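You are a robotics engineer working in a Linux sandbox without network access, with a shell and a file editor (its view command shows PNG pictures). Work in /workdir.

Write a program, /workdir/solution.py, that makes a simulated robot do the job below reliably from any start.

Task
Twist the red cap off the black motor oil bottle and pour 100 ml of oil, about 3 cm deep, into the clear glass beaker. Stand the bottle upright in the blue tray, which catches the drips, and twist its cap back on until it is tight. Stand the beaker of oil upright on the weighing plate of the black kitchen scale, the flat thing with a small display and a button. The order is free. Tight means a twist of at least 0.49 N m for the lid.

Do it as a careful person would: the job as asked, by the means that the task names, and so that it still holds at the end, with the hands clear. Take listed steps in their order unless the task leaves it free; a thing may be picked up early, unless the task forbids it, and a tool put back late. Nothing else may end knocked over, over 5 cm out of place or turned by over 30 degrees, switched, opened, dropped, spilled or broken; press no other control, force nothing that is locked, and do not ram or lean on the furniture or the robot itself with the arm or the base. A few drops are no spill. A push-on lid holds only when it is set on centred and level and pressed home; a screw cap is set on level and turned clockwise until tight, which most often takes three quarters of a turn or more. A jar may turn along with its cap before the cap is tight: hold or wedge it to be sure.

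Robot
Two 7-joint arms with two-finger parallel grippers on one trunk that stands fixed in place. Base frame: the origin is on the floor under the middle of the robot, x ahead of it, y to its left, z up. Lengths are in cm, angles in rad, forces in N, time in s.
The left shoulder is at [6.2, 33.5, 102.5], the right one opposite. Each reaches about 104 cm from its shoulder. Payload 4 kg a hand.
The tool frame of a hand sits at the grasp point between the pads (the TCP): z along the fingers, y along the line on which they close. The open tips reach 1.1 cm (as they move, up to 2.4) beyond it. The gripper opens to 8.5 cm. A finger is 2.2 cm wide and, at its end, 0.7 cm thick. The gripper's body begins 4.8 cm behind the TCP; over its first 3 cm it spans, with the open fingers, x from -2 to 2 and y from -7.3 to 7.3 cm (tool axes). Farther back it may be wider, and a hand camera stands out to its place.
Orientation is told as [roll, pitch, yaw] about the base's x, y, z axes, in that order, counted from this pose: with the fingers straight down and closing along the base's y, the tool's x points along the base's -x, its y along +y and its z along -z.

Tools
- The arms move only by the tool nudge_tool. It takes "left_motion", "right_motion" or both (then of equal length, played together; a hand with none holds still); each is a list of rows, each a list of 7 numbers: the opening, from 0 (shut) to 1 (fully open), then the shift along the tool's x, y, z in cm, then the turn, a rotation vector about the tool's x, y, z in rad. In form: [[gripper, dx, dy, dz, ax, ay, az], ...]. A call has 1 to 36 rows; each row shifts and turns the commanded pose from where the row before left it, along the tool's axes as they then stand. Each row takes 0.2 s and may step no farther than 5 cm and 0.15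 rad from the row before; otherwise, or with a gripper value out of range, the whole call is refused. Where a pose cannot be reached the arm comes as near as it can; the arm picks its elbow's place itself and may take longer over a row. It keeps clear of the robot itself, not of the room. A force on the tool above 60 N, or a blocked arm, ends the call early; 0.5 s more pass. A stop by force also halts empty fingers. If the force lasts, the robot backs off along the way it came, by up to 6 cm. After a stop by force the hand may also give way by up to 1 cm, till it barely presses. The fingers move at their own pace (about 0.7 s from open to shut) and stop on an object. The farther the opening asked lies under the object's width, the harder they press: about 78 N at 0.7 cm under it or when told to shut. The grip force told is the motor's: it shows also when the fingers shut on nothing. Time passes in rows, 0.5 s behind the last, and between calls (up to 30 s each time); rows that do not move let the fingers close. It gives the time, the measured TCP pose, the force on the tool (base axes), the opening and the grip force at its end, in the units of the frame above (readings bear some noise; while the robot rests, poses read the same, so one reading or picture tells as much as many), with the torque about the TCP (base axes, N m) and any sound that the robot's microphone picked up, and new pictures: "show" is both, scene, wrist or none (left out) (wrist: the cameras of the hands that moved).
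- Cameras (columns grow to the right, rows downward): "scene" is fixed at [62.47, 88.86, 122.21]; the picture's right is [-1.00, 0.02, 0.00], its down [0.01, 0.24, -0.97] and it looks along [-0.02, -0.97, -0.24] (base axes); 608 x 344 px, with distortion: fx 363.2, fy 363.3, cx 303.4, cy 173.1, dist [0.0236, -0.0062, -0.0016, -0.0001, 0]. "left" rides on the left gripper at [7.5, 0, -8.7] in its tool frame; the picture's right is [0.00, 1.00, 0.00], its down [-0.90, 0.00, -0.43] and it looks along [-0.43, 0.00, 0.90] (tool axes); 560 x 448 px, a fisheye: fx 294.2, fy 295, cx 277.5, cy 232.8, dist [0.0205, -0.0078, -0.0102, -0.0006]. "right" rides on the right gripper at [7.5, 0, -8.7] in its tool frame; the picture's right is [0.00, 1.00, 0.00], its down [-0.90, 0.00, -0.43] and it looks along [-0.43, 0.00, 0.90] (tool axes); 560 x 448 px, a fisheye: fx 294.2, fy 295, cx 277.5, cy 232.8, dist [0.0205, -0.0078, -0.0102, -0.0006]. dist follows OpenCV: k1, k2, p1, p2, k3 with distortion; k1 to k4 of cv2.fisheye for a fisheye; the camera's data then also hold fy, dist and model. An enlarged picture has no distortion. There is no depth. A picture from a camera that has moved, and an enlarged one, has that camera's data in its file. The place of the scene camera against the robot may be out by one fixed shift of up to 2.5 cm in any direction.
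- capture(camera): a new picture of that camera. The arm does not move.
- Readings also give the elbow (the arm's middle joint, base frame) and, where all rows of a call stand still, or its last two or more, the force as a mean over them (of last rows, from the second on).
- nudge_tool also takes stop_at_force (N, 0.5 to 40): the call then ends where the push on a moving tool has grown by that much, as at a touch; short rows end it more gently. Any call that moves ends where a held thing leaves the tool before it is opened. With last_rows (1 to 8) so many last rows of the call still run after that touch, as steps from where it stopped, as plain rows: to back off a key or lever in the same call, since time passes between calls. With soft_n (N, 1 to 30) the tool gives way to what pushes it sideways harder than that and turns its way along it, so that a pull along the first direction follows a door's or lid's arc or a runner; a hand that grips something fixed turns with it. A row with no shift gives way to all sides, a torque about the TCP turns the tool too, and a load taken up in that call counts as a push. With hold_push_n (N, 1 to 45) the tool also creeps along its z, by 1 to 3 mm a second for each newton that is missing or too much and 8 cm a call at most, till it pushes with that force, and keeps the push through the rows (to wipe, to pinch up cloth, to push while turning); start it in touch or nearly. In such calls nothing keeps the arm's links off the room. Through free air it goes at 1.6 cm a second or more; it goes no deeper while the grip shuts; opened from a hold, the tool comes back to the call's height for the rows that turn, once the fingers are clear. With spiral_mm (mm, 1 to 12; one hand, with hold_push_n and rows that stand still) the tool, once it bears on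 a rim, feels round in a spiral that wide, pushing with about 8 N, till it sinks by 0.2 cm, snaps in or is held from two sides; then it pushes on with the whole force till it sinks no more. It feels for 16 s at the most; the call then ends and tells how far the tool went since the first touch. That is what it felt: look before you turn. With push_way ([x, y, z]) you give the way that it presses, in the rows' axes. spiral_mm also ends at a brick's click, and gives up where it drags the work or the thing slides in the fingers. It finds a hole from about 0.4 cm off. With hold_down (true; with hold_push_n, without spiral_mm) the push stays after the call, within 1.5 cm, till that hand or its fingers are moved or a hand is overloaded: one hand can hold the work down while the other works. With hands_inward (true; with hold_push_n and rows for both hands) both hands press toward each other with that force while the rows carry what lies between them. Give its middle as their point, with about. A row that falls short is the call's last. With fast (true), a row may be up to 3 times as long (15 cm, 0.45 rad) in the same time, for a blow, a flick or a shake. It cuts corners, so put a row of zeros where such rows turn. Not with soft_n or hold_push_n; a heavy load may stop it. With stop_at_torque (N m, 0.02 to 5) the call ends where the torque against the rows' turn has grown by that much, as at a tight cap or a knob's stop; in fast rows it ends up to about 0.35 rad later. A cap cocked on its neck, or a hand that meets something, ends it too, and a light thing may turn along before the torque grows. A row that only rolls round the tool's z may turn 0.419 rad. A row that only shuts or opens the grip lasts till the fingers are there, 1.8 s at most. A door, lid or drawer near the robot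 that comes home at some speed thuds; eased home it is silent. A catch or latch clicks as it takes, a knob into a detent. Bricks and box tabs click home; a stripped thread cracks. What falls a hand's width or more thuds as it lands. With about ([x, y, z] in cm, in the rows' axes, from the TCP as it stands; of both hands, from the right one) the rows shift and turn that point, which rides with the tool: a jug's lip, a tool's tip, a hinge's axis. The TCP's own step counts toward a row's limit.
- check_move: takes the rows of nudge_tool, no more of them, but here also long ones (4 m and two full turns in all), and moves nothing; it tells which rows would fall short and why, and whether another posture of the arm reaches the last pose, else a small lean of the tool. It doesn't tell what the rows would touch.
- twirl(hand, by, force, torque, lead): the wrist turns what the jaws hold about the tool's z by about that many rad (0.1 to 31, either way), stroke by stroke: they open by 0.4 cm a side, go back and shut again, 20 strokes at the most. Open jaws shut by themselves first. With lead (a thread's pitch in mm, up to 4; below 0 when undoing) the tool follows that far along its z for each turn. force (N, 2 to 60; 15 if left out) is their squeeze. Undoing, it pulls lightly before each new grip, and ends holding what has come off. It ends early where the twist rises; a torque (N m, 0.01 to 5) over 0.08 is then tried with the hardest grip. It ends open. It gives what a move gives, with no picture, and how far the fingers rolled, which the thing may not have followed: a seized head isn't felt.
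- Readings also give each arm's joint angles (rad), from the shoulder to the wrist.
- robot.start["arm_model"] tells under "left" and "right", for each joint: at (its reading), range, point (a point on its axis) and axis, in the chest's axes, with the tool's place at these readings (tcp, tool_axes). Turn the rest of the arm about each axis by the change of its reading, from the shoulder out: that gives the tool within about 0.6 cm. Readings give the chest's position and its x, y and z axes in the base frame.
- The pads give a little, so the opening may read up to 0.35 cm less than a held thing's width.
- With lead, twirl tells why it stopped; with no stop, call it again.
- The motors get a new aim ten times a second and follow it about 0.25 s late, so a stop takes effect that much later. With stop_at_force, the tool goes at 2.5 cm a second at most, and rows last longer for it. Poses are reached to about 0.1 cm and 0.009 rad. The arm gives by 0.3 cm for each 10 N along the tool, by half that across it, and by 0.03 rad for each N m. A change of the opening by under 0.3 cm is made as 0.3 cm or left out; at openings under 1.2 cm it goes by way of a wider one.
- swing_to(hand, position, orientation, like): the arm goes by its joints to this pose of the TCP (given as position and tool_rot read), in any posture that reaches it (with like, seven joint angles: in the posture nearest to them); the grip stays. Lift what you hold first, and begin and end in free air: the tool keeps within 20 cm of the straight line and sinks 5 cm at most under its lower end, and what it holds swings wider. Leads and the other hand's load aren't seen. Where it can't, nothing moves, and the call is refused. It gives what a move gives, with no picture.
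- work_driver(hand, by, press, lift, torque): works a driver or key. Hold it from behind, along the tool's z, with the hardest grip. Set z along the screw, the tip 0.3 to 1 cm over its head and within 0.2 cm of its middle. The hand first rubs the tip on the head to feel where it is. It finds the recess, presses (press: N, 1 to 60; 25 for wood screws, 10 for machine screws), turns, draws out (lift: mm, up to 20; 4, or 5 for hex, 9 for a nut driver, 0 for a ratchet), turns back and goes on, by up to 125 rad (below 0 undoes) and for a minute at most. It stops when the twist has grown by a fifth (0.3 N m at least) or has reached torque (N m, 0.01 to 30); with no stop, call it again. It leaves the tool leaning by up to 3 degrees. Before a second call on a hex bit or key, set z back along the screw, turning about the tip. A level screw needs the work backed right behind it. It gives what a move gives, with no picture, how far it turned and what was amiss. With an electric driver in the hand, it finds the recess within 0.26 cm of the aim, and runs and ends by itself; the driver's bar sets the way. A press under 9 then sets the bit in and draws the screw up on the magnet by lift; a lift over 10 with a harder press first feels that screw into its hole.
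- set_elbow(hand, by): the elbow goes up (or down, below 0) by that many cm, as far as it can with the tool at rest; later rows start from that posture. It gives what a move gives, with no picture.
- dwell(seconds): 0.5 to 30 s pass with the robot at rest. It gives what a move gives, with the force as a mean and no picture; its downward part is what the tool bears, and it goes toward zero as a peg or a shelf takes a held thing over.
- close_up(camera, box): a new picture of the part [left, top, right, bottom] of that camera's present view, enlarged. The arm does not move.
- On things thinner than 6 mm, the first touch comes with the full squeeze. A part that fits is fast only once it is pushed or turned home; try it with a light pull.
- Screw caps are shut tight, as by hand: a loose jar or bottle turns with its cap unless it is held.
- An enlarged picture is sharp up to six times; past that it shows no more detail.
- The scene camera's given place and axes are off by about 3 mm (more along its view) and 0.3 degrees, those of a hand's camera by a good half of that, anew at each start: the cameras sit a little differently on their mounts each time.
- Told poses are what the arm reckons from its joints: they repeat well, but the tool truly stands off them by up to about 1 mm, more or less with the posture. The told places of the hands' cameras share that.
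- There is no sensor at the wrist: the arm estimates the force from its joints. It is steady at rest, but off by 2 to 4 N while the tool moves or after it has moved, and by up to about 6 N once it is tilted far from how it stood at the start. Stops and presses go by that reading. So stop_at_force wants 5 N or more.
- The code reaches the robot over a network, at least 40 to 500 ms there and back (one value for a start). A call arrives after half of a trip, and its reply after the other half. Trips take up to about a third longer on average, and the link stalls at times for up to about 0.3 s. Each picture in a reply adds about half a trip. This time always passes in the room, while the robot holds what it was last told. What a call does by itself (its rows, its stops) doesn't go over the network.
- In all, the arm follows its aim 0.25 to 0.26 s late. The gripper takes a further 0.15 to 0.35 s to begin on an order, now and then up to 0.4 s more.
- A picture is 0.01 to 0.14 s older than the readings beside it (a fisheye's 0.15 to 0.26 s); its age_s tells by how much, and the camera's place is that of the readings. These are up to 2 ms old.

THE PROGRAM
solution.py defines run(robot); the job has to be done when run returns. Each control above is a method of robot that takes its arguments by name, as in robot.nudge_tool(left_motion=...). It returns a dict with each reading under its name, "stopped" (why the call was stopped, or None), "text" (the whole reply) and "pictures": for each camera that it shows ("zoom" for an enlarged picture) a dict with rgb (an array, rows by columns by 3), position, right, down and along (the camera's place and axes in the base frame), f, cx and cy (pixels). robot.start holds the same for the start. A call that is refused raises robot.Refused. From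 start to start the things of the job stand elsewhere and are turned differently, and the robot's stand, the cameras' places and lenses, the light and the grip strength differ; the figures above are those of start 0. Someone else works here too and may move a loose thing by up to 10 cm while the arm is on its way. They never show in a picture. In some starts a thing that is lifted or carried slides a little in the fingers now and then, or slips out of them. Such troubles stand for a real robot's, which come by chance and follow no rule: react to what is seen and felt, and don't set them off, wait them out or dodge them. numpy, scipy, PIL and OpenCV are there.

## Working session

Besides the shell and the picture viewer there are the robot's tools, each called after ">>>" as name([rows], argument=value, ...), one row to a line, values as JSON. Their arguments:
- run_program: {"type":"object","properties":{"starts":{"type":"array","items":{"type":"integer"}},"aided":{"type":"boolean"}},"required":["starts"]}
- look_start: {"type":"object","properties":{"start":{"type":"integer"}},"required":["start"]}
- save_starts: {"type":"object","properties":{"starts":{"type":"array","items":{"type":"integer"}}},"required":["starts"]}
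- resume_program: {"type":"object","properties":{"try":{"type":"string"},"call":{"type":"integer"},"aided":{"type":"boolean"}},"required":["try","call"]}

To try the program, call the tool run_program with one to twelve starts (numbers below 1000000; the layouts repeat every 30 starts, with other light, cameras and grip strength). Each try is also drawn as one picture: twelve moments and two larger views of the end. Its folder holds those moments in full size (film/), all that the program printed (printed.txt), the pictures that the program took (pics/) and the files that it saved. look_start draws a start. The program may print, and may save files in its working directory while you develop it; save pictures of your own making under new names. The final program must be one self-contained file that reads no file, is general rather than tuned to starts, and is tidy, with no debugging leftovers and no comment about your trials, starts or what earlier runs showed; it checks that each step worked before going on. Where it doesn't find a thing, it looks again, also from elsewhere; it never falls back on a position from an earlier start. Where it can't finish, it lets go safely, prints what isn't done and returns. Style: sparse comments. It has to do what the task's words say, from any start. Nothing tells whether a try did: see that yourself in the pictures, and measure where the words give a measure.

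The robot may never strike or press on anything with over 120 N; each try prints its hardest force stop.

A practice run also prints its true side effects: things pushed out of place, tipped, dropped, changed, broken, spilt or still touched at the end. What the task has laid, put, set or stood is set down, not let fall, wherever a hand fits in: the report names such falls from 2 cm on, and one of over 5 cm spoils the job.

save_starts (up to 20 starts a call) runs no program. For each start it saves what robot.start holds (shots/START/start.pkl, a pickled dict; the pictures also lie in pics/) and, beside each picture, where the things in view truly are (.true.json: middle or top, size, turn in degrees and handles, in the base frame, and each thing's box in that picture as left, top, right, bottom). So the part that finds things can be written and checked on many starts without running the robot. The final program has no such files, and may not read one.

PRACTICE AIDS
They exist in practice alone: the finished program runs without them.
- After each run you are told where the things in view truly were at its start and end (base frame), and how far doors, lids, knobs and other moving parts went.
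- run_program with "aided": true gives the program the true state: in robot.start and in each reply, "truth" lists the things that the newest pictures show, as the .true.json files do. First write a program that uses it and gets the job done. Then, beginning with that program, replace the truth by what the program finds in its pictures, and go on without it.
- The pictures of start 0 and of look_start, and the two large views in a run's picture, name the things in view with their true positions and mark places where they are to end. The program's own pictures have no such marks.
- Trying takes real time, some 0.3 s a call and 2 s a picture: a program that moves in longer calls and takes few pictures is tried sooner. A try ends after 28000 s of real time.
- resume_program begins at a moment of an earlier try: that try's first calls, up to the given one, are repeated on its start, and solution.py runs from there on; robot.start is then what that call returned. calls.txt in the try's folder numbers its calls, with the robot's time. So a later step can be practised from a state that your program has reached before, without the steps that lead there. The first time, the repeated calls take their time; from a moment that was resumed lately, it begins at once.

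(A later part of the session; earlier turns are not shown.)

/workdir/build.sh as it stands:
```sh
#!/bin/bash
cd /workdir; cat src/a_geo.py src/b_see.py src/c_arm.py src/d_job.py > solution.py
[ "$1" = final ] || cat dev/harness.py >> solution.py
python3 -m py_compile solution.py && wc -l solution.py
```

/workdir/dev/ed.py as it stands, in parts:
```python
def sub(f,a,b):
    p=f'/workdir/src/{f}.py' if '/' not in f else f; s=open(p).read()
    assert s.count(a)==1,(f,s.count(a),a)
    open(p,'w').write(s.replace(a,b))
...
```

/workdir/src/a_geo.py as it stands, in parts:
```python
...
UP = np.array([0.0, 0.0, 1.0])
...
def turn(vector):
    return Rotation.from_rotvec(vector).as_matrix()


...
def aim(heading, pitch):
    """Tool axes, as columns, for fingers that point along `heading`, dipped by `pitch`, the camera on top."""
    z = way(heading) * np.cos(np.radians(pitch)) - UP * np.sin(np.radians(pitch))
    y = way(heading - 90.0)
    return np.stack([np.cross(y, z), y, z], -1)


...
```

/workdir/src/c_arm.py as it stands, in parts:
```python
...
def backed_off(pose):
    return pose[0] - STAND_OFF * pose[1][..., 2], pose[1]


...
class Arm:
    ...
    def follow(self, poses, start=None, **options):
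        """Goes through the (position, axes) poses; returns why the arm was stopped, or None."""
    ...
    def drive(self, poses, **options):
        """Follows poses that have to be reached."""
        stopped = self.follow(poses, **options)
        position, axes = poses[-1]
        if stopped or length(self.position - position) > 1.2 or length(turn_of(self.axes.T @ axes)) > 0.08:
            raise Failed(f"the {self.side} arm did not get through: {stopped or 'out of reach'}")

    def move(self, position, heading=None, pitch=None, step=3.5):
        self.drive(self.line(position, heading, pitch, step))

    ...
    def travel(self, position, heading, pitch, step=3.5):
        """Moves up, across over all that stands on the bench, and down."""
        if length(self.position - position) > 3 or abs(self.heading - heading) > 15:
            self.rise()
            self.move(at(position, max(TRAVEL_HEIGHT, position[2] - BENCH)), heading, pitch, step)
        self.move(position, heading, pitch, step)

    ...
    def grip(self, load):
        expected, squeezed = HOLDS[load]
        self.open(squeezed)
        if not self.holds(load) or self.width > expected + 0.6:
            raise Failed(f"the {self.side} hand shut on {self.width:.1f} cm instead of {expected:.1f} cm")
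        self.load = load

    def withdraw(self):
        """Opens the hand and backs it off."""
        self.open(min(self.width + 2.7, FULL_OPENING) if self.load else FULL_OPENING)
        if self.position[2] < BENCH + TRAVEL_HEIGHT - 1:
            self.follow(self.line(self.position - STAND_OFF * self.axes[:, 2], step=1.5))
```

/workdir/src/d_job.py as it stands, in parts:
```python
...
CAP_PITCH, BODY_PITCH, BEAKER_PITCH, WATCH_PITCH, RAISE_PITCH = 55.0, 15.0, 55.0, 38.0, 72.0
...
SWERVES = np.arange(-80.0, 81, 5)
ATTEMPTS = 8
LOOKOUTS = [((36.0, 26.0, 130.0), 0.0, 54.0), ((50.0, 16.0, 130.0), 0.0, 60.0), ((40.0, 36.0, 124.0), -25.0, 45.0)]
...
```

```bash
cd /workdir && sed -n 260,560p src/d_job.py
```

```text
        for _ in range(5):
            tcp, axes = plan()
            arm.travel(backed_off((tcp, axes))[0], *angles(axes))
            before = self.things[kind].place
            shift = self.shift_of(kind, arm.look())
            if shift is None:
                self.survey(kind)
            elif shift < 1.5:
                tcp = tcp + (self.things[kind].place - before) * (1, 1, 0)
                arm.move(tcp - (STAND_OFF - 1) * axes[:, 2])
                if not arm.touch(tcp - arm.position, 9):
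                    return
                arm.withdraw()
        raise Failed(f"the {kind} could not be reached")

    def set_down(self, arm, gap, force=8):
        """Lowers what the hand holds till it bears, about `gap` lower."""
        floor = arm.position[2] - gap
        if gap > 2:
            arm.move(arm.position - (gap - 1.8) * UP, step=1.0)
        for push in (force, force + 4):
            arm.touch((floor - 1.5 - arm.position[2]) * UP, push)
            if arm.position[2] < floor + 0.5:
                return

    def make_room(self, arm, kind):
        """Draws a load away from whatever it may be touching or overhanging."""
        thing = self.things[kind]
        if self.footing(thing.place)[2] > BENCH:
            return
        shifts = shifts_within(7)
        balls = place_balls(LOADS[kind] * (1, 1, 0, 1), at(thing.place, 1.0) + shifts, spin(thing.yaw))
        room = (self.clearance(balls, (kind,)) - LOADS[kind][:, 3]).min(-1)
        room = np.minimum(room, thing.place[0] + shifts[:, 0] - self.edge - SIZES[kind][0])
        shift = shifts[np.argmax(np.minimum(room, 2.5) - 0.2 * length(shifts))]
        if shift.any():
            shift = shift + max(BENCH + 0.6 - thing.place[2], 0) * UP
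            arm.move(arm.position + shift, step=0.8)
            thing.place = thing.place + shift

    def put_down(self, arm):
        """Stands the closed bottle or the beaker where it is and lets go of it."""
        thing = self.things[arm.load]
        footing = self.footing(thing.place)
        self.set_down(arm, thing.place[2] - footing[2], 8 if arm.load == "bottle" else 6)
        thing.place = footing
        arm.withdraw()

    def carry(self, arm, kind, locate, goal, target=None):
        """Carries a load to the place and yaw that `goal` gives, looking at it and at the `target` on the way.

        From a picture, `locate` gives the load's foot.
        """
        load = self.things[kind]
        twist = load.yaw - arm.heading
        for leg in range(20):
            view = arm.look()
            foot = locate(view)
            grip = spin(-arm.heading) @ (foot - arm.position)
            if not leg:
                first_grip, error = grip, (foot - load.place) * UP
            load.place, load.yaw = foot - error, arm.heading + twist
            if target:
                self.shift_of(target, view)
            place, yaw = goal()
            if leg and length((foot - place)[:2]) < 0.8 and abs(yaw - load.yaw) < 4:
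                return
            if length(grip - first_grip) > SLIDES[kind] and self.footing(foot)[2] == BENCH:
                raise Failed(f"the {kind} has slid in the {arm.side} hand")
            poses = self.route(arm, load, place, yaw)
            try:
                arm.drive(arm.line(poses[0][0], step=0.6) + poses[1:])
            finally:
                load.place, load.yaw = arm.position + spin(arm.heading) @ grip - error, arm.heading + twist
        raise Failed(f"the {kind} could not be brought to its place")

    def cap_in_hand(self, arm, view=None):
        guess = arm.position + 0.5 * way(arm.heading) - 1.1 * UP
        middle, quality = fit_cap([view or arm.look()], guess, rise=True)
        if quality < 0.25 or length(middle - guess) > 3:
            raise Failed(f"the cap is not between the {arm.side} fingers")
        return middle - spin(arm.heading) @ arm.sight_error

    def bottle_in_hand(self, view=None):
        """The foot of the bottle whose body the right hand holds, and how far it has slid."""
        arm = self.right
        axes = arm.axes @ aim(0.0, BODY_PITCH).T
        foot = find_neck(view or arm.look(), arm.position - axes @ (self.hold - self.neck_error), axes)
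        if foot is not None:
            self.hold = axes.T @ (arm.position - foot) + self.neck_error
        return arm.position - axes @ self.hold, np.inf if foot is None else length(self.hold - BODY_HOLD)

    def neck_place(self):
        return at(np.median([self.bottle_in_hand()[0] for _ in range(3)], axis=0))

    def move_bottle(self, goal, target=None):
        """The right hand takes the closed bottle by its cap and stands it at `goal()`."""
        arm = self.right

        def pose_at(place, heading):
            return cap_pose(place, heading, CAP_MIDDLE, 0.7)

        def plan():
            bottle, (place, yaw) = self.things["bottle"], goal()
            arrivals = arm.radial(bottle.place) + SWERVES + wrap(yaw - bottle.yaw, 180)
            margin = self.room_to_grip(arm, pose_at(place + 2 * UP, arrivals), ("bottle",))
            cost = 0.0002 * (SWERVES ** 2 + (arrivals - arm.radial(place)) ** 2)
            return pose_at(bottle.place, self.grip_heading(arm, "bottle", pose_at, margin, cost))

        def nearest_goal():
            (place, yaw), present = goal(), self.things["bottle"].yaw
            return place, present + wrap(yaw - present, 180)

        self.approach(arm, "bottle", plan, 7.5)
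        arm.grip("bottle")
        self.carry(arm, "bottle", lambda view: self.cap_in_hand(arm, view) - CAP_MIDDLE * UP, nearest_goal, target)
        self.put_down(arm)

    def grip_fallen_bottle(self):
        """The right hand takes the toppled bottle by its cap; returns the bottle's axis."""
        arm, views = self.right, []
        for lookout in LOOKOUTS:
            self.park(arm, lookout)
            views.append(arm.look())
        fallen = find_fallen_bottle(views, zone_round(self.things["bottle"].place, 35))
        if fallen is None:
            raise Failed("the bottle was not found")
        cap, axes = fallen
        heading = arm.radial(cap) + wrap(bearing(axes[:, 2]) - arm.radial(cap), 180)
        arm.opening = 6.5
        arm.travel(backed_off((cap, aim(heading, RAISE_PITCH)))[0], heading, RAISE_PITCH)
        cap = fit_cap([arm.look()], cap, axes=axes)[0]
        if arm.touch(at(cap, max(cap[2] - BENCH, 2.8)) - arm.position, 9):
            raise Failed("the right hand met something on its way to the fallen bottle")
        arm.grip("bottle")
        return axes[:, 2]

    def raise_bottle(self):
        """Stands the toppled bottle up by its cap, which swivels between the lightly shut fingers."""
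        arm, axis = self.right, self.grip_fallen_bottle()
        pivot, sweep = way(bearing(axis) - 90), np.arccos(axis[2]) - 0.2
        arm.opening = arm.width - 0.17
        arm.follow([(arm.position, arm.axes)])
        # it turns about the lower edge of its foot, which is drawn away from what it fell off
        spoke, drawn = CAP_MIDDLE * axis + SIZES["bottle"][1] * np.cross(pivot, axis), 4.5 * way(bearing(axis))
        arm.drive([(arm.position - spoke + turn(pivot * sweep * share) @ spoke + drawn * min(2 * share, 1), arm.axes)
                   for share in np.linspace(0, 1, 30)])
        arm.drive([(arm.position + lift * UP, turn(pivot * lift / 30) @ arm.axes) for lift in range(1, 7)])
        arm.grip("bottle")
        bottle = self.things["bottle"] = Thing("bottle", self.cap_in_hand(arm) - CAP_MIDDLE * UP)
        places = self.free_spots(8.0)
        shifts = (places - bottle.place) * (1, 1, 0)
        margin = np.minimum(self.clearance(places + UP, ("bottle",)) - 7,
                            arm.ease(arm.position + shifts, aim(arm.radial(places), arm.pitch)))
        shift = best(shifts, margin, 0.1 * length(shifts))
        arm.move(arm.position + shift, arm.radial(bottle.place + shift), step=1.2)
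        bottle.place = bottle.place + shift
        self.put_down(arm)

    def hold_bottle(self):
        """The right hand grips the bottle's body, where both hands can work on it."""
        arm = self.right
        if arm.load == "body":
            return
        place, heading = self.station()
        if self.cap_state == "tight":
            self.move_bottle(lambda: (place, heading))
        if self.cap_state != "tight" or self.shift_of("bottle", arm.look()) is None:
            self.survey("bottle")
        bottle = self.things["bottle"]
        heading += wrap(bottle.yaw - heading, 180)
        start = backed_off(body_pose(bottle.place, heading))[0] + UP
        self.park(arm)
        arm.swing(*SWING_POSE, WRIST_BENT_UP)
        arm.opening = FULL_OPENING
        for position in (at(start, 30), start):
            arm.move(position, heading)
            if self.cap_state != "off":
                middle, quality = fit_cap([arm.look()], bottle.place + CAP_MIDDLE * UP, rise=True)
                if quality < 0.3 or length(at(middle) - at(bottle.place)) > 2:
                    raise Failed("the bottle is not where it stood")
        if self.cap_state == "off":
            foot = find_neck(arm.look(), bottle.place + spin(heading) @ self.neck_error, spin(heading))
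            if foot is None or length(at(foot) - bottle.place) > 2.5:
                raise Failed("the bottle is not where it stood")
        if arm.touch(body_pose(bottle.place, heading)[0] - arm.position, 9):
            raise Failed("the right hand met something on its way to the bottle")
        self.hold = BODY_HOLD
        self.grip_body()

    def grip_body(self):
        """Shuts the right hand, which is round the standing bottle."""
        arm = self.right
        if self.cap_state == "off":
            foot, slide = self.bottle_in_hand()
            if slide == np.inf:
                raise Failed("the bottle is not between the right fingers")
            arm.move(body_pose(at(foot), arm.heading)[0], pitch=BODY_PITCH, step=1.0)
            self.things["bottle"] = Thing("bottle", at(foot), arm.heading)
        self.hold = BODY_HOLD
        arm.grip("body")

    def carry_open_bottle(self, place, heading):
        def locate(view):
            foot, slide = self.bottle_in_hand(view)
            if slide == np.inf:
                raise Failed("the bottle's neck is not where the right hand should have it")
            return foot

        self.things["bottle"].yaw = self.right.heading
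        self.carry(self.right, "bottle", locate, lambda: (place, heading))

    def tilt_bottle(self, tilt, step=3.0):
        """Tilts the open bottle about its lip, which stays over the beaker; tells how far it has slid."""
        poses = [(foot + axes @ self.hold, axes @ aim(0.0, BODY_PITCH)) for foot, axes in (
            tilted_bottle(*self.pouring_at, x) for x in np.linspace(self.tilt, tilt, int(abs(tilt - self.tilt) / step) + 2))]
        start, self.aimed, self.tilt = self.aimed, poses[-1] if tilt else None, tilt
        self.right.drive(poses[1:], start=start)
        return self.bottle_in_hand()[1]

    def right_bottle(self):
        for tilt in (self.tilt - 15, 40.0, 12.0, 0.0):
            if 0 <= tilt < self.tilt:
                self.tilt_bottle(tilt, 4.0)

    def stand_bottle(self):
        """Stands the open bottle that the right hand holds, and takes a fresh hold."""
        self.right_bottle()
        self.set_down(self.right, self.bottle_in_hand()[0][2] - BENCH)
        self.right.open()
        self.grip_body()

    def stroke(self, middle, degrees, **options):
        """Turns the cap in the left hand about its axis, following the thread."""
        arm = self.left
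        poses = [(middle + spin(angle) @ (arm.position - middle) + UP * THREAD_PITCH * angle / 360, spin(angle) @ arm.axes)
                 for angle in np.linspace(0, degrees, int(abs(degrees) / 5) + 2)[1:]]
        return arm.follow(poses, **options)

    def grip_cap(self, middle, heading):
        """The left hand swings open round the cap on the bottle to `heading` and grips it."""
        arm = self.left
        arm.open(6.5)
        arm.move(cap_pose(at(middle), heading, middle[2] - BENCH)[0], heading)
        middle = self.cap_in_hand(arm)
        arm.move(cap_pose(at(middle), heading, middle[2] - BENCH)[0], heading)
        arm.grip("cap")
        return middle

    def stroke_ends(self):
        """The headings between which the left hand, which is at the cap, can turn it."""
        arm, place = self.left, self.things["bottle"].place

        def farthest(turns):
            headings = arm.heading + turns
            for heading in headings[self.room(arm, cap_pose(place, headings, CAP_MIDDLE + 3), ("bottle",)) > 0]:
                if arm.reaches(*(cap_pose(place, x, CAP_MIDDLE + 4) for x in np.linspace(arm.heading, heading, 5))):
                    return heading
            return arm.heading

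        high = farthest(np.arange(STROKE / 2, 0, -7.5))
        low = farthest(np.arange(high - STROKE - arm.heading, 0, 7.5))
        if high - low < 45:
            raise Failed("the left hand has no room to turn the cap")
        return low, high

    def reach_cap_on_bottle(self):
        def pose_at(place, heading):
            return cap_pose(place, heading, CAP_MIDDLE)

        self.approach(self.left, "bottle", lambda: pose_at(
            self.things["bottle"].place, self.grip_heading(self.left, "bottle", pose_at)), 6.5)

    def calibrate(self, low, high):
        """Seen from both ends of the stroke, the left camera's error turns with the hand and the cap stays put."""
        arm = self.left
        middle, sights = self.cap_in_hand(arm), []
        for heading in (high, low):
            arm.move(cap_pose(at(middle), heading, CAP_MIDDLE)[0], heading)
            sights += [self.cap_in_hand(arm), spin(arm.heading)]
        first, first_axes, second, second_axes = sights
        level = np.linalg.solve((first_axes - second_axes)[:2, :2], (first - second)[:2])
        arm.sight_error = arm.sight_error + (*level, (first + second)[2] / 2 - BENCH - CAP_MIDDLE)

    def unscrew(self, low, high):
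        """Turns the cap till it can be lifted off; returns where it sat."""
        arm = self.left
        middle = self.cap_in_hand(arm)
        self.cap_state = "loose"
        while self.screwed > -400:
            middle = self.grip_cap(middle, low)
            if self.stroke(middle, high - low):
                raise Failed("the cap does not turn")
            self.screwed -= high - low
            if self.screwed <= 0:
                seated = arm.position
                if not arm.touch(3 * UP, 12):
                    self.cap_state, self.screwed = "off", 0.0
                    return middle
                arm.move(seated)
        raise Hopeless("the cap does not come off")
```

```bash
cd /workdir && sed -n 560,845p src/d_job.py
```

```text
        raise Hopeless("the cap does not come off")

    def screw_on(self):
        """Turns the cap on till two strokes in a row end at the torque; takes it off if it runs wrong."""
        arm = self.left
        low, high = self.stroke_ends()
        middle, stops = self.cap_in_hand(arm), 0
        while stops < 2 and self.screwed < 2.5 * THREAD_TURN:
            middle = self.grip_cap(middle, high)
            stopped = self.stroke(middle, low - high, hold_push_n=8, push_way=arm.downward, stop_at_torque=TIGHT_NM)
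            self.screwed += high - arm.heading
            if stopped and "torque" not in stopped:
                raise Failed("the left hand met something while it turned the cap")
            stops = 0 if not stopped else stops + 1 if high - arm.heading < 25 else 1
        if stops < 2 or self.screwed < THREAD_TURN / 2:
            self.screwed = min(self.screwed, THREAD_TURN)
            self.unscrew(low, high)
            raise Failed("the cap did not run true on the thread")
        self.cap_state = "tight"

    def lay_cap_aside(self):
        arm = self.left
        bottle = self.things["bottle"].place
        pour_start = tilted_bottle(self.things["beaker"].place, self.pour_heading(), 0)[0]
        places, headings = self.free_spots(4.0), np.arange(-100.0, 31, 10)
        lane = length(places[:, None] - np.linspace(bottle, pour_start, 8)).min(-1) - 7
        margin = np.minimum(self.clearance(places + UP) - 3, lane)[:, None]
        margin = np.minimum(margin, self.room_to_grip(arm, cap_pose(places[:, None], headings, 1.1), ()))
        cost = 0.02 * length(places - bottle)[:, None] + 0.005 * np.abs(headings - arm.radial(places)[:, None])
        place, heading = best(list(itertools.product(places, headings)), margin.ravel(), cost.ravel(),
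                              lambda option: arm.gets_to(cap_pose(*option, 1.1)))
        arm.travel(cap_pose(place, heading, 1.1)[0] + 2.5 * UP, heading, CAP_PITCH, 2.5)
        middle = self.cap_in_hand(arm)
        self.set_down(arm, middle[2] - CAP_HEIGHT / 2 - BENCH, 6)
        arm.withdraw()
        self.things["cap"] = Thing("cap", at(middle))
        if self.shift_of("cap", arm.look()) is None:
            self.survey("cap")

    def watch_beaker(self):
        """The left hand goes where it sees into the beaker past the bottle; returns the heading to pour at."""
        for _ in range(4):
            beaker, heading = self.things["beaker"].place, self.pour_heading()
            headings = heading + np.arange(-150.0, -44, 5)
            side = best(headings, self.room(self.left, watch_pose(beaker, headings)), 0.01 * np.abs(headings - heading + 85),
                        lambda side: self.left.gets_to(watch_pose(beaker, side)))
            self.left.travel(watch_pose(beaker, side)[0], side, WATCH_PITCH)
            shift = self.shift_of("beaker", self.left.look())
            if shift is None:
                self.survey("beaker")
            elif shift < 1.5:
                return heading
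        raise Failed("the beaker could not be kept in view")

    def take_cap(self):
        arm = self.left

        def pose_at(place, heading):
            return cap_pose(place, heading, 1.2)

        if "cap" not in self.things:
            self.survey("cap")
        self.approach(arm, "cap", lambda: pose_at(self.things["cap"].place, self.grip_heading(arm, "cap", pose_at)), 6.5)
        arm.grip("cap")
        del self.things["cap"]

    def seat_cap(self):
        """Sets the cap in the left hand on the neck, feeling round for it if it lands on the rim."""
        arm = self.left
        heading = self.grip_heading(arm, "bottle", lambda place, heading: cap_pose(place, heading, CAP_MIDDLE))
        arm.travel(cap_pose(self.things["bottle"].place, heading, CAP_MIDDLE + 4.5)[0], heading, CAP_PITCH, 2.5)
        for offset in ((0, 0), (0.4, 0), (-0.4, 0), (0, 0.4), (0, -0.4)):
            above = self.neck_place() + spin(self.right.heading) @ (*offset, CAP_MIDDLE + 3)
            for _ in range(2):
                arm.move(arm.position + above - self.cap_in_hand(arm), heading, CAP_PITCH, 1.0)
            top = arm.position
            arm.touch(-3.5 * UP, 7)
            if top[2] - arm.position[2] < 2.1:
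                arm.follow([(arm.position, arm.axes)] * 2, hold_push_n=10, spiral_mm=4, push_way=arm.downward)
            if top[2] - arm.position[2] > 2.1 and self.cap_in_hand(arm)[2] < BENCH + CAP_MIDDLE + 1:
                self.cap_state = "loose"
                return
            arm.move(top, step=1.0)
        raise Failed("the cap does not go on the neck")

    def cap_on_neck(self):
        """Whether the right hand, which holds the bottle's body, sees the cap on it."""
        arm, view = self.right, self.right.look()
        face = level_grid((-1.5, -1.0, -1.0, 1.1), CAP_MIDDLE - BENCH, 0.5) - self.hold
        return np.nan_to_num(view.sample(view.red, arm.position + face @ spin(arm.heading).T)).mean() > 0.3

    def recover(self):
        """Puts down what the hands carry; only the bottle's body stays held."""
        left, right = self.left, self.right
        if left.load == "cap" and self.cap_state == "off":
            self.lay_cap_aside()
        elif left.load == "beaker":
            self.make_room(left, "beaker")
            self.put_down(left)
        else:
            left.withdraw()
        if right.load == "body":
            self.right_bottle()
            if not self.cap_on_neck():
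                self.cap_state, self.screwed = "off", 0.0
                self.things["bottle"] = Thing("bottle", self.bottle_in_hand()[0], right.heading)
                self.make_room(right, "bottle")
                self.stand_bottle()
            elif self.cap_state == "off":
                self.cap_state = "loose"
        elif right.load:
            self.make_room(right, "bottle")
            self.put_down(right)
        else:
            right.withdraw()
        if self.clutter is None:
            return
        for kind in ("bottle", "beaker"):
            self.things[kind].place = self.footing(self.things[kind].place)
        if "bottle" in self.missing and self.cap_state == "tight":
            self.missing.clear()
            self.raise_bottle()

    def attempt(self, step):
        """Tries a step till it works; returns the last trouble if it does not."""
        troubles = Failed, Hopeless, self.robot.Refused
        for _ in range(ATTEMPTS):
            try:
                return step()
            except troubles as error:
                trouble = error
            for _ in range(3):
                with suppress(*troubles):
                    self.recover()
                    break
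            if isinstance(trouble, Hopeless):
                break
        return trouble

    # The steps of the job

    def look_round(self):
        self.survey("bottle", "beaker", "tray", "scale")

    def open_bottle(self):
        self.hold_bottle()
        if self.cap_state == "off":
            return
        self.reach_cap_on_bottle()
        ends = self.stroke_ends()
        if self.cap_state == "tight":
            self.calibrate(*ends)
        middle = self.unscrew(*ends)
        self.neck_error += spin(-self.right.heading) @ (self.neck_place() - at(middle))
        self.lay_cap_aside()

    def pour(self):
        if self.cap_state != "off":
            raise Hopeless("the cap is on the bottle")
        self.hold_bottle()
        heading = self.watch_beaker()
        self.pouring_at = self.things["beaker"].place, heading
        self.carry_open_bottle(tilted_bottle(*self.pouring_at, 0)[0], heading)

        def tilt_to(tilt, step=3.0):
            if self.tilt_bottle(tilt, step) > 1.8:
                raise Failed("the bottle has slid in the right hand")

        def read_oil():
            self.oil = oil_volume(self.left.look(), self.things["beaker"])
            return self.readings["time"]

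        for tilt in (8.0, 25.0, 46.0):
            tilt_to(tilt)
            shift = self.shift_of("beaker", self.left.look())
            if shift is None and tilt > 40 or length(self.things["beaker"].place - self.pouring_at[0]) > 1.5:
                raise Failed("the beaker is not under the bottle's lip")
        self.pouring_at = self.things["beaker"].place, heading
        read_oil()
        tilt, flowed = self.tilt, False
        while self.oil < WANTED_ML - 7 and tilt < 112:
            now, coming = self.readings["time"], 0.0
            while self.oil + coming < WANTED_ML + RIPPLE_ML and tilt < 112:
                tilt_to(tilt)
                before, then, now = self.oil, now, read_oil()
                gain = max(self.oil - before, 0)
                rate, flowed = gain / max(now - then, 0.5), flowed or gain > 2.5
                coming = 0.7 * gain + 0.5 * rate
                wanted_rate = np.clip((WANTED_ML - self.oil) / 8, 2.0, 5.0)
                tilt += np.clip(0.25 * (wanted_rate - rate) + gain / 30, -2, 1.2) if flowed else 2
            tilt = self.tilt - 0.5
            tilt_to(tilt - 10, 6.0)
            self.readings.update(self.robot.dwell(seconds=2.5))
            read_oil()
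        self.right_bottle()
        if abs(self.oil - WANTED_ML) > 12:
            raise Hopeless(f"the beaker holds about {self.oil:.0f} ml")

    def close_bottle(self):
        if self.cap_state == "tight":
            return self.right.withdraw()
        self.hold_bottle()
        if self.cap_state == "off":
            self.left.rise()
            self.carry_open_bottle(*self.station())
            self.stand_bottle()
            self.take_cap()
            self.seat_cap()
        else:
            self.reach_cap_on_bottle()
        self.screw_on()
        self.left.withdraw()
        self.right.withdraw()

    def bottle_to_tray(self):
        if self.cap_state != "tight":
            raise Hopeless("its cap is not tight")
        for moves in range(2):
            self.survey("bottle", "tray", "beaker")
            bottle, tray = self.things["bottle"], self.things["tray"]
            if tray.distance(bottle.place + ring(*SIZES["bottle"][:3], -30.0) @ spin(bottle.yaw).T).max() < 0:
                return
            if not moves:
                self.move_bottle(lambda: (self.things["tray"].place, self.things["tray"].yaw), "tray")
        raise Failed("the bottle is not in the tray")

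    def beaker_to_scale(self):
        arm = self.left
        if not self.filled:
            raise Hopeless("it has not been filled")
        self.survey("beaker", "scale")

        def plate():
            return self.things["scale"].part(PLATE)

        def pose_at(place, heading):
            return grip_pose(place, heading, BEAKER_PITCH, BEAKER_HOLD)

        def goal():
            headings = arm.radial(plate()) + SWERVES
            margin = self.room_to_grip(arm, pose_at(plate() + 2 * UP, headings), ("beaker",))
            return plate(), best(headings, margin, 0.01 * np.abs(SWERVES))

        def locate(view):
            foot = find_oil(view, arm.position - BEAKER_HOLD * UP, self.oil)
            if foot is None:
                raise Failed("the beaker is not between the left fingers")
            return foot

        self.approach(arm, "beaker", lambda: pose_at(self.things["beaker"].place, self.grip_heading(arm, "beaker", pose_at)))
        arm.grip("beaker")
        self.things["beaker"].yaw = arm.heading
        self.carry(arm, "beaker", locate, goal, "scale")
        self.put_down(arm)
        foot = find_oil(arm.look(), self.things["beaker"].place, self.oil)
        self.survey("scale")
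        if foot is None or length((foot - plate())[:2]) > 3:
            raise Failed("the beaker is not on the weighing plate")

    def clear_hands(self):
        for arm in (self.left, self.right):
            arm.withdraw()
        for arm in (self.left, self.right):
            self.park(arm)


def run(robot):
    job = Job(robot)
    trouble = job.attempt(job.look_round)
    if trouble:
        print(f"Nothing is done: {trouble}.")
        return
    for step, purpose in (
            (job.open_bottle, "taking the cap off"),
            (job.pour, "pouring 100 ml into the beaker"),
            (job.close_bottle, "twisting the cap on tight"),
            (job.bottle_to_tray, "standing the bottle in the tray"),
            (job.beaker_to_scale, "standing the beaker on the scale"),
            (job.clear_hands, "drawing the hands back")):
        trouble = job.attempt(step)
        if trouble:
            print(f"Not done: {purpose} ({trouble}).")
```

```bash
cd /workdir && cat dev/harness.py; cat dev/sum.sh dev/rb.sh dev/lg.sh dev/ed.py
```

```text
# ---- dev harness ----
import pickle, inspect, traceback
np.set_printoptions(precision=2, suppress=True, linewidth=200)
NAMES = {"bottle": "motor oil bottle", "beaker": "lab beaker", "tray": "bolt tray", "scale": "kitchen scale pan", "cap": "lid"}
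LOG = open("log.txt", "w", buffering=1)
TRUTH = {}
def log(*a): print(*a, file=LOG)
def where():
    return ">".join([f.function for f in inspect.stack(0)[2:] if f.function not in ("call", "follow", "drive", "look", "run", "<module>", "<lambda>", "_run_code", "_run_module_code", "run_path", "_run_module_as_main", "traced", "_drv", "attempt", "_rec2")][::-1])
class Spy:
    last, held = {}, set()
    def holding(s):
        st = s.state; out = set()
        if st["left_gripper_force"] > 10: out |= {"lab beaker"} if st["left_width"] > 6.2 else {"lid"}
        if st["right_gripper_force"] > 10: out |= {"motor oil bottle"} | ({"lid"} if st["right_width"] < 5 else set())
        return out
    def __init__(s, r): s.r, s.start, s.Refused, s.n, s.state, s.ref = r, r.start, r.Refused, 0, {k: v for k, v in r.start.items() if k not in ("pictures", "arm_model")}, {}
    def __getattr__(s, name):
        def call(**kw):
            rep = getattr(s.r, name)(**kw); s.n += 1
            s.state.update({k: v for k, v in rep.items() if k not in ("pictures", "truth") and name != "check_move"}); st = s.state; w = where()
            s.held = s.held | s.holding()
            if name == "check_move": log(f"#{s.n} check {w}", rep["text"][:150].replace("\n", "|"))
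            elif name == "capture":
                c = kw["camera"]; pic = rep["pictures"][c]; T = {t["name"]: t for t in rep.get("truth") or []}
                TRUTH.clear(); TRUTH.update(T); s.ref.update(T)
                pickle.dump({**pic, "rgb": cv2.imencode(".png", pic["rgb"])[1], "truth": list(s.ref.values()), "fresh": list(T), "where": w, "state": st}, open(f"v{s.n:03d}_{c}.pkl", "wb"))
                TRUTH.update(s.ref)
                for n, t in T.items():
                    c0 = np.array(t.get("centre", t.get("top"))); c1 = s.last.get(n)
                    if c1 is not None and length(c0 - c1) > 1 and n in NAMES.values() and n not in s.held: log("!! MOVED", n, c1, c0)
                    s.last[n] = c0
                s.held = {n for n in s.held if n not in T} | s.holding()
                p = np.array(st[c + "_position"]); R = Rotation.from_euler("xyz", st[c + "_tool_rot"]).as_matrix() @ TOOL_AT_ZERO
                near = [f"{k} tool{R.T @ (np.array(T[n]['centre']) - p)} tilt {T[n]['tilt']} yaw {T[n]['yaw']}" for k, n in NAMES.items() if n in T and "centre" in T[n] and st[c + "_width"] < 7.3 and length(np.array(T[n]["centre"]) - p) < (3 if k == "cap" else 6)]
                log(f"#{s.n} look {c} {w}", *near)
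            else:
                for h in ("left", "right"):
                    if h + "_motion" in kw or kw.get("hand") == h:
                        log(f"#{s.n} t={st['time']:.1f} {h[0].upper()} {w} n{len(kw.get(h + '_motion', []))} p{np.array(st[h + '_position'])} w{st[h + '_width']:.2f}/{st[h + '_gripper_force']:.0f} F{np.round(st[h + '_wrist_force'], 0)} T{np.array(st[h + '_torque'])} q{np.round(st[h + '_joint angles'], 1)}", *(["STOP " + rep["stopped"]] if rep.get("stopped") else []),
                            *[l for l in rep["text"].split("\n") if not l.startswith(("time", "left", "right", "chest", "stopped"))])
            return rep
        return call
def _err(kind, th):
    t = TRUTH.get(NAMES[kind])
    if th is None or t is None: return str(th)
    p = th.place + (1.8 * way(th.yaw) if kind == "scale" else 0); c = np.array(t.get("centre", t.get("top")))
    return f"{th.place[:2]} yaw {th.yaw:.0f} err {(p - c)[:2]}" + (f" {wrap(th.yaw - t['yaw'] - 90 * (kind == 'scale'), 180):.1f}" if kind in ("bottle", "tray", "scale") else "")
_oil = oil_volume
def oil_volume(*a):
    v = _oil(*a); log(f"   oil {v}"); return v
_fo = find_oil
def find_oil(v, f, d, **k):
    r = _fo(v, f, d, **k); log("   find_oil", r, None if r is None else r + 4.7 * UP - _true("lab beaker")); return r
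def _method(name, show):
    f = getattr(Job, name)
    def traced(s, *a, **k):
        r = f(s, *a, **k); log("  ", name, show(s, r, a)); return r
    setattr(Job, name, traced)
def _true(n): return np.array(TRUTH[n]["centre"]) if n in TRUTH else np.full(3, np.nan)
_method("cap_in_hand", lambda s, r, a: f"{r} err {r - _true('lid')}")
def _bih(s, r, a):
    R = s.right.axes @ aim(0.0, BODY_PITCH).T
    return f"hold {s.hold} slide {r[1]:.1f} err {R.T @ (r[0] + 11.15 * R[:, 2] - _true('motor oil bottle'))} tilt {s.tilt:.1f}"
_method("bottle_in_hand", _bih)
_method("stroke_ends", lambda s, r, a: np.array(r))
_method("find", lambda s, r, a: a[0] + " " + _err(a[0], r))
_method("cap_on_neck", lambda s, r, a: r)
_method("screw_on", lambda s, r, a: s.screwed)
_method("station", lambda s, r, a: r)
_method("pour_heading", lambda s, r, a: r)
import os, json, glob
def _keep(name):
    f = getattr(Job, name)
    def traced(s, *a, **k):
        if RESUME and not s.__dict__.get("resumed"):
            if name != RESUME["step"]: return
            d = pickle.load(open(glob.glob(f"/workdir/runs/{RESUME['run']}*{os.path.basename(os.getcwd())[3:]}/state_{name}.pkl")[0], "rb"))
            for k2 in ("left", "right"): getattr(s, k2).__dict__.update(d.pop(k2))
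            s.readings.update(d.pop("readings")); s.robot.n = d.pop("n"); s.robot.state.update(s.readings); s.robot.ref.update(d.pop("ref"))
            s.things = {k2: Thing(*v) for k2, v in d.pop("things").items()}; s.__dict__.update(d); s.resumed = True
            if RESUME.get("fresh"): s.readings.update(s.robot.dwell(seconds=0.5)); s.things["bottle"].place = at(s.right.position)
        d = {k2: v for k2, v in s.__dict__.items() if k2 not in ("left", "right", "readings", "things", "robot", "resumed")}
        d.update({k2: {a2: v for a2, v in getattr(s, k2).__dict__.items() if a2 not in ("robot", "readings")} for k2 in ("left", "right")})
        d.update(readings={k2: v for k2, v in s.readings.items() if k2 not in ("pictures", "arm_model", "truth")}, n=s.robot.n, ref=s.robot.ref, things={k2: (v.kind, v.place, v.yaw) for k2, v in s.things.items()})
        if not os.path.exists(f"state_{name}.pkl"): pickle.dump(d, open(f"state_{name}.pkl", "wb"))
        log(f"== {name} after call {s.robot.n}")
        try: return f(s, *a, **k)
        except Exception as e: log("!! FAILED", e); raise
    setattr(Job, name, traced)
RESUME = json.load(open("/workdir/dev/resume.json")) if os.path.exists("/workdir/dev/resume.json") else None
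for _s in ["look_round", "open_bottle", "pour", "close_bottle", "bottle_to_tray", "beaker_to_scale", "clear_hands"]: _keep(_s)
_rec = Job.recover
def _rec2(s):
    try: _rec(s)
    except Exception as e: log("!! RECOVER FAILED", e); raise
Job.recover = _rec2
_run = run
def run(robot):
    global RESUME
    spy = Spy(robot)
    if robot.start.get("time", 9) < 1: RESUME = None
    try: _run(spy)
    except Exception: log(traceback.format_exc()); print("CRASH", traceback.format_exc()[-90:])
    log("END")
_drive = Arm.drive
def _drv(s, poses, **o):
    try: return _drive(s, poses, **o)
    except Failed as e:
        if "reach" in str(e):
            p, R = poses[-1]; row = [float(x) for x in (s.opening / 8.5, *(s.axes.T @ (p - s.position)), *turn_of(s.axes.T @ R))]
            log("!! target", p, f"h{bearing(R[:, 1]) + 90:.0f} at", s.position, f"h{s.heading:.0f} p{s.pitch:.0f}", s.robot.r.check_move(**{s.side + "_motion": [row]})["text"].replace("\n", " | ")); s.robot.n += 1
        raise
Arm.drive = _drv
# fault injection: dev/faults.json = {"start": [[step, method, nth, "before"/"after", action, args...]]}
FAULTS, STEP, COUNT = [], [None], {}
def _fault(job, f):
    log("!! INJECT", f)
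    if f[4] == "shift":
        t = job.things[f[5]]; job.things[f[5]] = Thing(t.kind, t.place + np.array([f[6], f[7], 0.0]), t.yaw + (f[8] if len(f) > 8 else 0))
    if f[4] == "set": globals()[f[5]] = f[6]
    if f[4] in ("drop", "lose"):
        arm = getattr(job, f[5]); up = (arm.axes.T @ (UP * f[6] / 2)).tolist() if f[4] == "drop" else [0, 0, -f[6] / 2]
        for rows in ([[1.0, 0, 0, 0, 0, 0, 0]], [[1.0, *up, 0, 0, 0]] * 2, [[arm.opening / 8.5, 0, 0, 0, 0, 0, 0]]):
            job.readings.update(job.robot.nudge_tool(**{f[5] + "_motion": rows}))
        arm.follow([(arm.position, arm.axes)])
def _hook(cls, name):
    f = getattr(cls, name)
    def traced(s, *a, **k):
        if cls is Job: _hook.job = s
        key = (STEP[0], name); COUNT[key] = COUNT.get(key, 0) + 1; n = COUNT[key]
        for x in FAULTS:
            if (x[0], x[1], x[2], x[3]) == (*key, n, "before"): _fault(_hook.job, x)
        r = f(s, *a, **k)
        for x in FAULTS:
            if (x[0], x[1], x[2], x[3]) == (*key, n, "after"): _fault(_hook.job, x)
        return r
    setattr(cls, name, traced)
def _step(name):
    f = getattr(Job, name)
    def traced(s, *a, **k):
        STEP[0] = name; _hook.job = s
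        return f(s, *a, **k)
    setattr(Job, name, traced)
for _s in ["look_round", "open_bottle", "pour", "close_bottle", "bottle_to_tray", "beaker_to_scale", "clear_hands"]: _step(_s)
for _s in ["survey", "move_bottle", "lay_cap_aside", "route", "carry", "hold_bottle", "take_cap", "seat_cap", "watch_beaker", "set_down", "stand_bottle", "carry_open_bottle", "tilt_bottle", "unscrew", "screw_on"]: _hook(Job, _s)
for _s in ["rise", "travel", "grip"]: _hook(Arm, _s)
_run2 = run
def run(robot):
    key = os.path.basename(os.getcwd()); log("cwd", os.getcwd())
    if os.path.exists("/workdir/dev/faults.json"):
        FAULTS.extend(json.load(open("/workdir/dev/faults.json")).get(key.split("start")[-1], []))
    _run2(robot)
_route = Job.route
def _wall(s, arm, load, *a):
    W = [x for x in FAULTS if x[1] == "wall" and STEP[0] == x[0]]
    if W and W[0][2] == "now":
        FAULTS.remove(W[0]); _fault(s, [0, 0, 0, 0, "drop", "right", 4])
    poses = _route(s, arm, load, *a)
    if W:
        for i, (p, R) in enumerate(poses):
            d = s.things["tray"].distance(at(p + (load.place - arm.position), -30))
            if d < W[0][2]:
                log("!! WALL", round(float(d), 1), "cross angle", round(float(wrap(bearing(p - poses[max(i - 1, 0)][0]) - load.yaw, 180)))); W[0][2] = "now"; return poses[:max(i + 1, 2)]
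    return poses
Job.route = _wall
#!/bin/bash
for d in /workdir/runs/$1*; do echo "--- $(basename $d)"; grep -E "^(!!|Traceback|END)|heard" $d/log.txt | sed -E 's/ p\[.*heard/ heard/; s/[a-z_]+>//g' | cut -c1-130 | head -${N:-12}; echo "   oil: $(grep '  oil' $d/log.txt | awk '$2>0{printf "%.0f ", $2}')"; done
for d in runs/$1*; do echo "--- $d"; W=130 dev/lg.sh $(basename $d) | sed -n '/FAILED/,/find bottle \[/p' | grep -E "raise_bottle n|R (move|touch|carry|open)|!!|tilt" | cut -c1-110| head -${2:-16}; done
#!/bin/bash
# compact log view: lg.sh RUN [grep pattern]
f=$(ls -d /workdir/runs/$1* | head -1)/log.txt
grep -v -E '>(travel|park|withdraw|rise)[> ]' $f | sed -E 's/ q\[[^]]*\]//; s/[a-z_]+>//g; s/ +/ /g; s/\[ /[/g; s/\. / /g; s/\.\]/]/g; s/stopped in //; s/\((left|right) hand\)//' | sed -E "s/STOP row ([0-9]+) : the (force|torque).*/STOP \1 \2/; s/; the commanded pose[^.]*one//" | cut -c1-${W:-150}
def sub(f,a,b):
    p=f'/workdir/src/{f}.py' if '/' not in f else f; s=open(p).read()
    assert s.count(a)==1,(f,s.count(a),a)
    open(p,'w').write(s.replace(a,b))
def span(f,a,z,b):
    p=f'/workdir/src/{f}.py' if '/' not in f else f; s=open(p).read()
    assert s.count(a)==1,(f,s.count(a),a)
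    i=s.index(a); j=s.index(z,i+1) if z else len(s)
    open(p,'w').write(s[:i]+b+s[j:])
```

```bash
cd /workdir && cp -r src dev/src_043 && python3 - <<'E'
import sys; sys.path.insert(0,'dev')
from ed import *
sub('d_job','''        arm.opening = 6.5
        arm.travel(backed_off((cap, aim(heading, RAISE_PITCH)))[0], heading, RAISE_PITCH)
''','''        arm.opening, stand_off = 6.5, backed_off((cap, aim(heading, RAISE_PITCH)))[0]
        for position in (stand_off + 9 * UP, stand_off):
            arm.move(position, heading, RAISE_PITCH)
''')
sub('d_job','ATTEMPTS = 8','ATTEMPTS = 10')
sub('d_job','''            return self.right.withdraw()
''','''            self.right.withdraw()
            return
''')
E
./build.sh; ls dev/faults.json 2>/dev/null
```

```text
1648 solution.py
```

>>> resume_program(try="034_start93", call=328, aided=true)

```text
start 93: the program ran to its end; ended at 792 s after 362 calls; force stops 0; side effects: oil bottle tipped; picture: runs/044_start93/film.png
truly, at the start (base frame, cm): motor oil bottle middle [66.2, -14.5, 96.1], turned 14.0 degrees; lab beaker middle [69.4, -1.6, 89.7], turned 108.0 degrees; bolt tray top [54.0, -37.0, 85.2], turned -44.0 degrees; kitchen scale pan top [72.1, 24.0, 86.8], turned -90.0 degrees; lid middle [66.2, -14.5, 106.5], turned 14.0 degrees; kitchen scale tare button middle [61.7, 18.5, 86.9], slid to -0.0 (shut 0.0, open 0.2); blue bolt tray middle [54.0, -37.0, 87.0], turned -44.0 degrees
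truly, at the end (base frame, cm): motor oil bottle middle [73.7, -11.1, 88.1], turned 138.0 degrees; lab beaker middle [72.0, 24.3, 91.5], turned 129.0 degrees; bolt tray top [53.6, -37.7, 85.2], turned -43.0 degrees; kitchen scale pan top [72.1, 24.0, 86.8], turned -90.0 degrees
truly, parts that move: kitchen scale tare button slides from 0 (shut) to 2 (open) mm: -0 at the start, -0 to -0 on the way, -0 at the end; vice jaw slides from 0 (shut) to 80 (open) mm: 0 at the start, 0 to 0 on the way, 0 at the end; vice screw bar turns from 0 (shut) to 200 (open) degrees: 0 at the start, 0 to 0 on the way, 0 at the end
Not done: standing the bottle in the tray (the bottle was not found).
```

```bash
cd /workdir && W=190 dev/lg.sh 044 | grep -vE "look (left|right) survey|find (tray|beaker)" | head -70
```

```text
cwd /workdir/runs/044_start93
== bottle_to_tray after call 302
 find bottle None
 find bottle None
 find bottle None
!! FAILED the bottle was not found
#325 look right grip_fallen_bottle
#328 look right grip_fallen_bottle
#331 look right grip_fallen_bottle
!! RECOVER FAILED the bottle was not found
== bottle_to_tray after call 333
 find bottle None
 find bottle None
 find bottle None
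!! FAILED the bottle was not found
#356 look right grip_fallen_bottle
#359 look right grip_fallen_bottle
#362 look right grip_fallen_bottle
#363 t=444.3 R move n14 p[73.89 -11.3 104.82] w6.47/0 F[1 -2 1] T[0.22 0.24 0.08]
#364 t=445.6 R move n3 p[73.79 -11.3 95.58] w6.47/0 F[3 -2 2] T[0.3 0.45 0.21]
#365 look right grip_fallen_bottle
#366 t=451.8 R touch n27 p[75.29 -9.7 87.96] w6.47/0 F[3 -1 1] T[0.22 0.48 0.23]
#367 t=453.4 R open n1 p[75.25 -9.68 88.06] w3.92/63 F[2 -1 1] T[0.18 0.5 0.17]
#368 t=455.1 R raise_bottle n1 p[75.24 -9.68 88.06] w3.92/16 F[2 -1 1] T[0.18 0.49 0.18]
#369 t=462.5 R raise_bottle n30 p[64.65 -21.07 106.53] w3.88/60 F[1 -1 -1] T[0.21 0.36 0.06]
#370 t=463.1 R raise_bottle n6 p[64.69 -21.02 107.42] w3.92/7 F[2 -1 3] T[0.13 0.3 -0.03] STOP row 1 : the held thing left the tool
!! RECOVER FAILED the right arm did not get through: row 1 : the held thing left the tool
#372 t=466.1 R move n8 p[68.71 -16.96 107.83] w3.92/7 F[2 -0 -3] T[0.06 0.22 0.15]
#373 t=467.7 R touch n7 p[68.74 -16.91 107.78] w3.92/7 F[1 1 -1] T[-0.06 0.16 -0.11] STOP 5 force
#374 t=469.3 R touch n7 p[68.76 -16.89 107.63] w3.92/20 F[1 -1 2] T[0.14 0.29 0.12] STOP 5 force
== bottle_to_tray after call 376
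 find bottle None
 find bottle None
 find bottle None
!! FAILED the bottle was not found
#399 look right grip_fallen_bottle
#402 look right grip_fallen_bottle
#405 look right grip_fallen_bottle
!! RECOVER FAILED the bottle was not found
== bottle_to_tray after call 407
 find bottle None
 find bottle None
 find bottle None
!! FAILED the bottle was not found
#430 look right grip_fallen_bottle
#433 look right grip_fallen_bottle
#436 look right grip_fallen_bottle
!! RECOVER FAILED the bottle was not found
== bottle_to_tray after call 438
 find bottle None
 find bottle None
 find bottle None
!! FAILED the bottle was not found
#461 look right grip_fallen_bottle
#464 look right grip_fallen_bottle
#467 look right grip_fallen_bottle
!! RECOVER FAILED the bottle was not found
== bottle_to_tray after call 469
 find bottle None
 find bottle None
 find bottle None
!! FAILED the bottle was not found
#492 look right grip_fallen_bottle
#495 look right grip_fallen_bottle
#498 look right grip_fallen_bottle
!! RECOVER FAILED the bottle was not found
== bottle_to_tray after call 500
 find bottle None
 find bottle None
 find bottle None
```

```bash
cd /workdir && python3 - <<'E'
import sys; sys.path.insert(0,'dev')
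from ed import *
sub('d_job','''        arm.drive([(arm.position + lift * UP, turn(pivot * lift / 30) @ arm.axes) for lift in range(1, 7)])
        arm.grip("bottle")
''','''        lifting = [(arm.position + lift * UP, turn(pivot * lift / 30) @ arm.axes) for lift in range(1, 7)]
        arm.follow(lifting)
        arm.grip("bottle")
        arm.drive(lifting[-1:])
''')
E
./build.sh
```

```text
1650 solution.py
```

>>> resume_program(try="034_start93", call=328, aided=true)

```text
start 93: the program ran to its end; ended at 511 s after 100 calls; force stops 0; side effects: none; picture: runs/045_start93/film.png
truly, at the start (base frame, cm): motor oil bottle middle [66.2, -14.5, 96.1], turned 14.0 degrees; lab beaker middle [69.4, -1.6, 89.7], turned 108.0 degrees; bolt tray top [54.0, -37.0, 85.2], turned -44.0 degrees; kitchen scale pan top [72.1, 24.0, 86.8], turned -90.0 degrees; lid middle [66.2, -14.5, 106.5], turned 14.0 degrees; kitchen scale tare button middle [61.7, 18.5, 86.9], slid to -0.0 (shut 0.0, open 0.2); blue bolt tray middle [54.0, -37.0, 87.0], turned -44.0 degrees
truly, at the end (base frame, cm): motor oil bottle middle [53.6, -37.6, 96.5], turned 135.0 degrees; lab beaker middle [72.1, 24.2, 91.5], turned 128.0 degrees; bolt tray top [53.6, -37.7, 85.2], turned -43.0 degrees; kitchen scale pan top [72.1, 24.0, 86.8], turned -90.0 degrees; lid middle [53.6, -37.6, 106.9], turned 116.0 degrees
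truly, parts that move: kitchen scale tare button slides from 0 (shut) to 2 (open) mm: -0 at the start, -0 to -0 on the way, -0 at the end; vice jaw slides from 0 (shut) to 80 (open) mm: 0 at the start, 0 to 0 on the way, 0 at the end; vice screw bar turns from 0 (shut) to 200 (open) degrees: 0 at the start, 0 to 0 on the way, 0 at the end
```

>>> resume_program(try="034_start95", call=290, aided=true)

```text
start 95: the program ran to its end; ended at 672 s after 157 calls; force stops 0; side effects: none; picture: runs/046_start95/film.png
truly, at the start (base frame, cm): motor oil bottle middle [51.6, -12.4, 96.1], turned -129.0 degrees; lab beaker middle [52.9, 4.2, 89.7], turned 9.0 degrees; bolt tray top [59.0, -37.4, 85.2], turned -165.0 degrees; kitchen scale pan top [60.4, 24.0, 86.8], turned -90.0 degrees; lid middle [51.6, -12.4, 106.5], turned -129.0 degrees; kitchen scale tare button middle [50.0, 18.5, 86.9], slid to -0.0 (shut 0.0, open 0.2); kitchen scale middle [58.6, 24.0, 85.9], turned -90.0 degrees
truly, at the end (base frame, cm): motor oil bottle middle [59.0, -37.4, 96.5], turned -166.0 degrees; lab beaker middle [60.2, 24.1, 91.5], turned 35.0 degrees; bolt tray top [59.0, -37.5, 85.2], turned -165.0 degrees; kitchen scale pan top [60.4, 24.0, 86.8], turned -90.0 degrees; lid middle [59.0, -37.4, 106.9], turned 178.0 degrees
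truly, parts that move: kitchen scale tare button slides from 0 (shut) to 2 (open) mm: -0 at the start, -0 to -0 on the way, -0 at the end; vice jaw slides from 0 (shut) to 80 (open) mm: 0 at the start, 0 to 0 on the way, 0 at the end; vice screw bar turns from 0 (shut) to 200 (open) degrees: 0 at the start, 0 to 0 on the way, 0 at the end
```

>>> resume_program(try="034_start98", call=297, aided=true)

```text
start 98: the program ran to its end; ended at 509 s after 103 calls; force stops 0; side effects: none; picture: runs/047_start98/film.png
truly, at the start (base frame, cm): motor oil bottle middle [55.1, -11.5, 96.1], turned -77.0 degrees; lab beaker middle [58.4, 18.5, 89.7], turned -92.0 degrees; bolt tray top [63.7, -32.2, 85.2], turned 87.0 degrees; kitchen scale pan top [72.0, 34.0, 86.8], turned -90.0 degrees; lid middle [55.1, -11.5, 106.5], turned -77.0 degrees; kitchen scale tare button middle [61.6, 28.5, 86.9], slid to -0.0 (shut 0.0, open 0.2)
truly, at the end (base frame, cm): motor oil bottle middle [63.8, -32.5, 96.5], turned -93.0 degrees; lab beaker middle [71.3, 34.5, 91.5], turned -74.0 degrees; bolt tray top [63.7, -32.3, 85.2], turned 87.0 degrees; kitchen scale pan top [72.0, 34.0, 86.8], turned -90.0 degrees; lid middle [63.8, -32.5, 106.9], turned -97.0 degrees
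truly, parts that move: kitchen scale tare button slides from 0 (shut) to 2 (open) mm: -0 at the start, -0 to -0 on the way, -0 at the end; vice jaw slides from 0 (shut) to 80 (open) mm: 0 at the start, 0 to 0 on the way, 0 at the end; vice screw bar turns from 0 (shut) to 200 (open) degrees: 0 at the start, 0 to 0 on the way, 0 at the end
```

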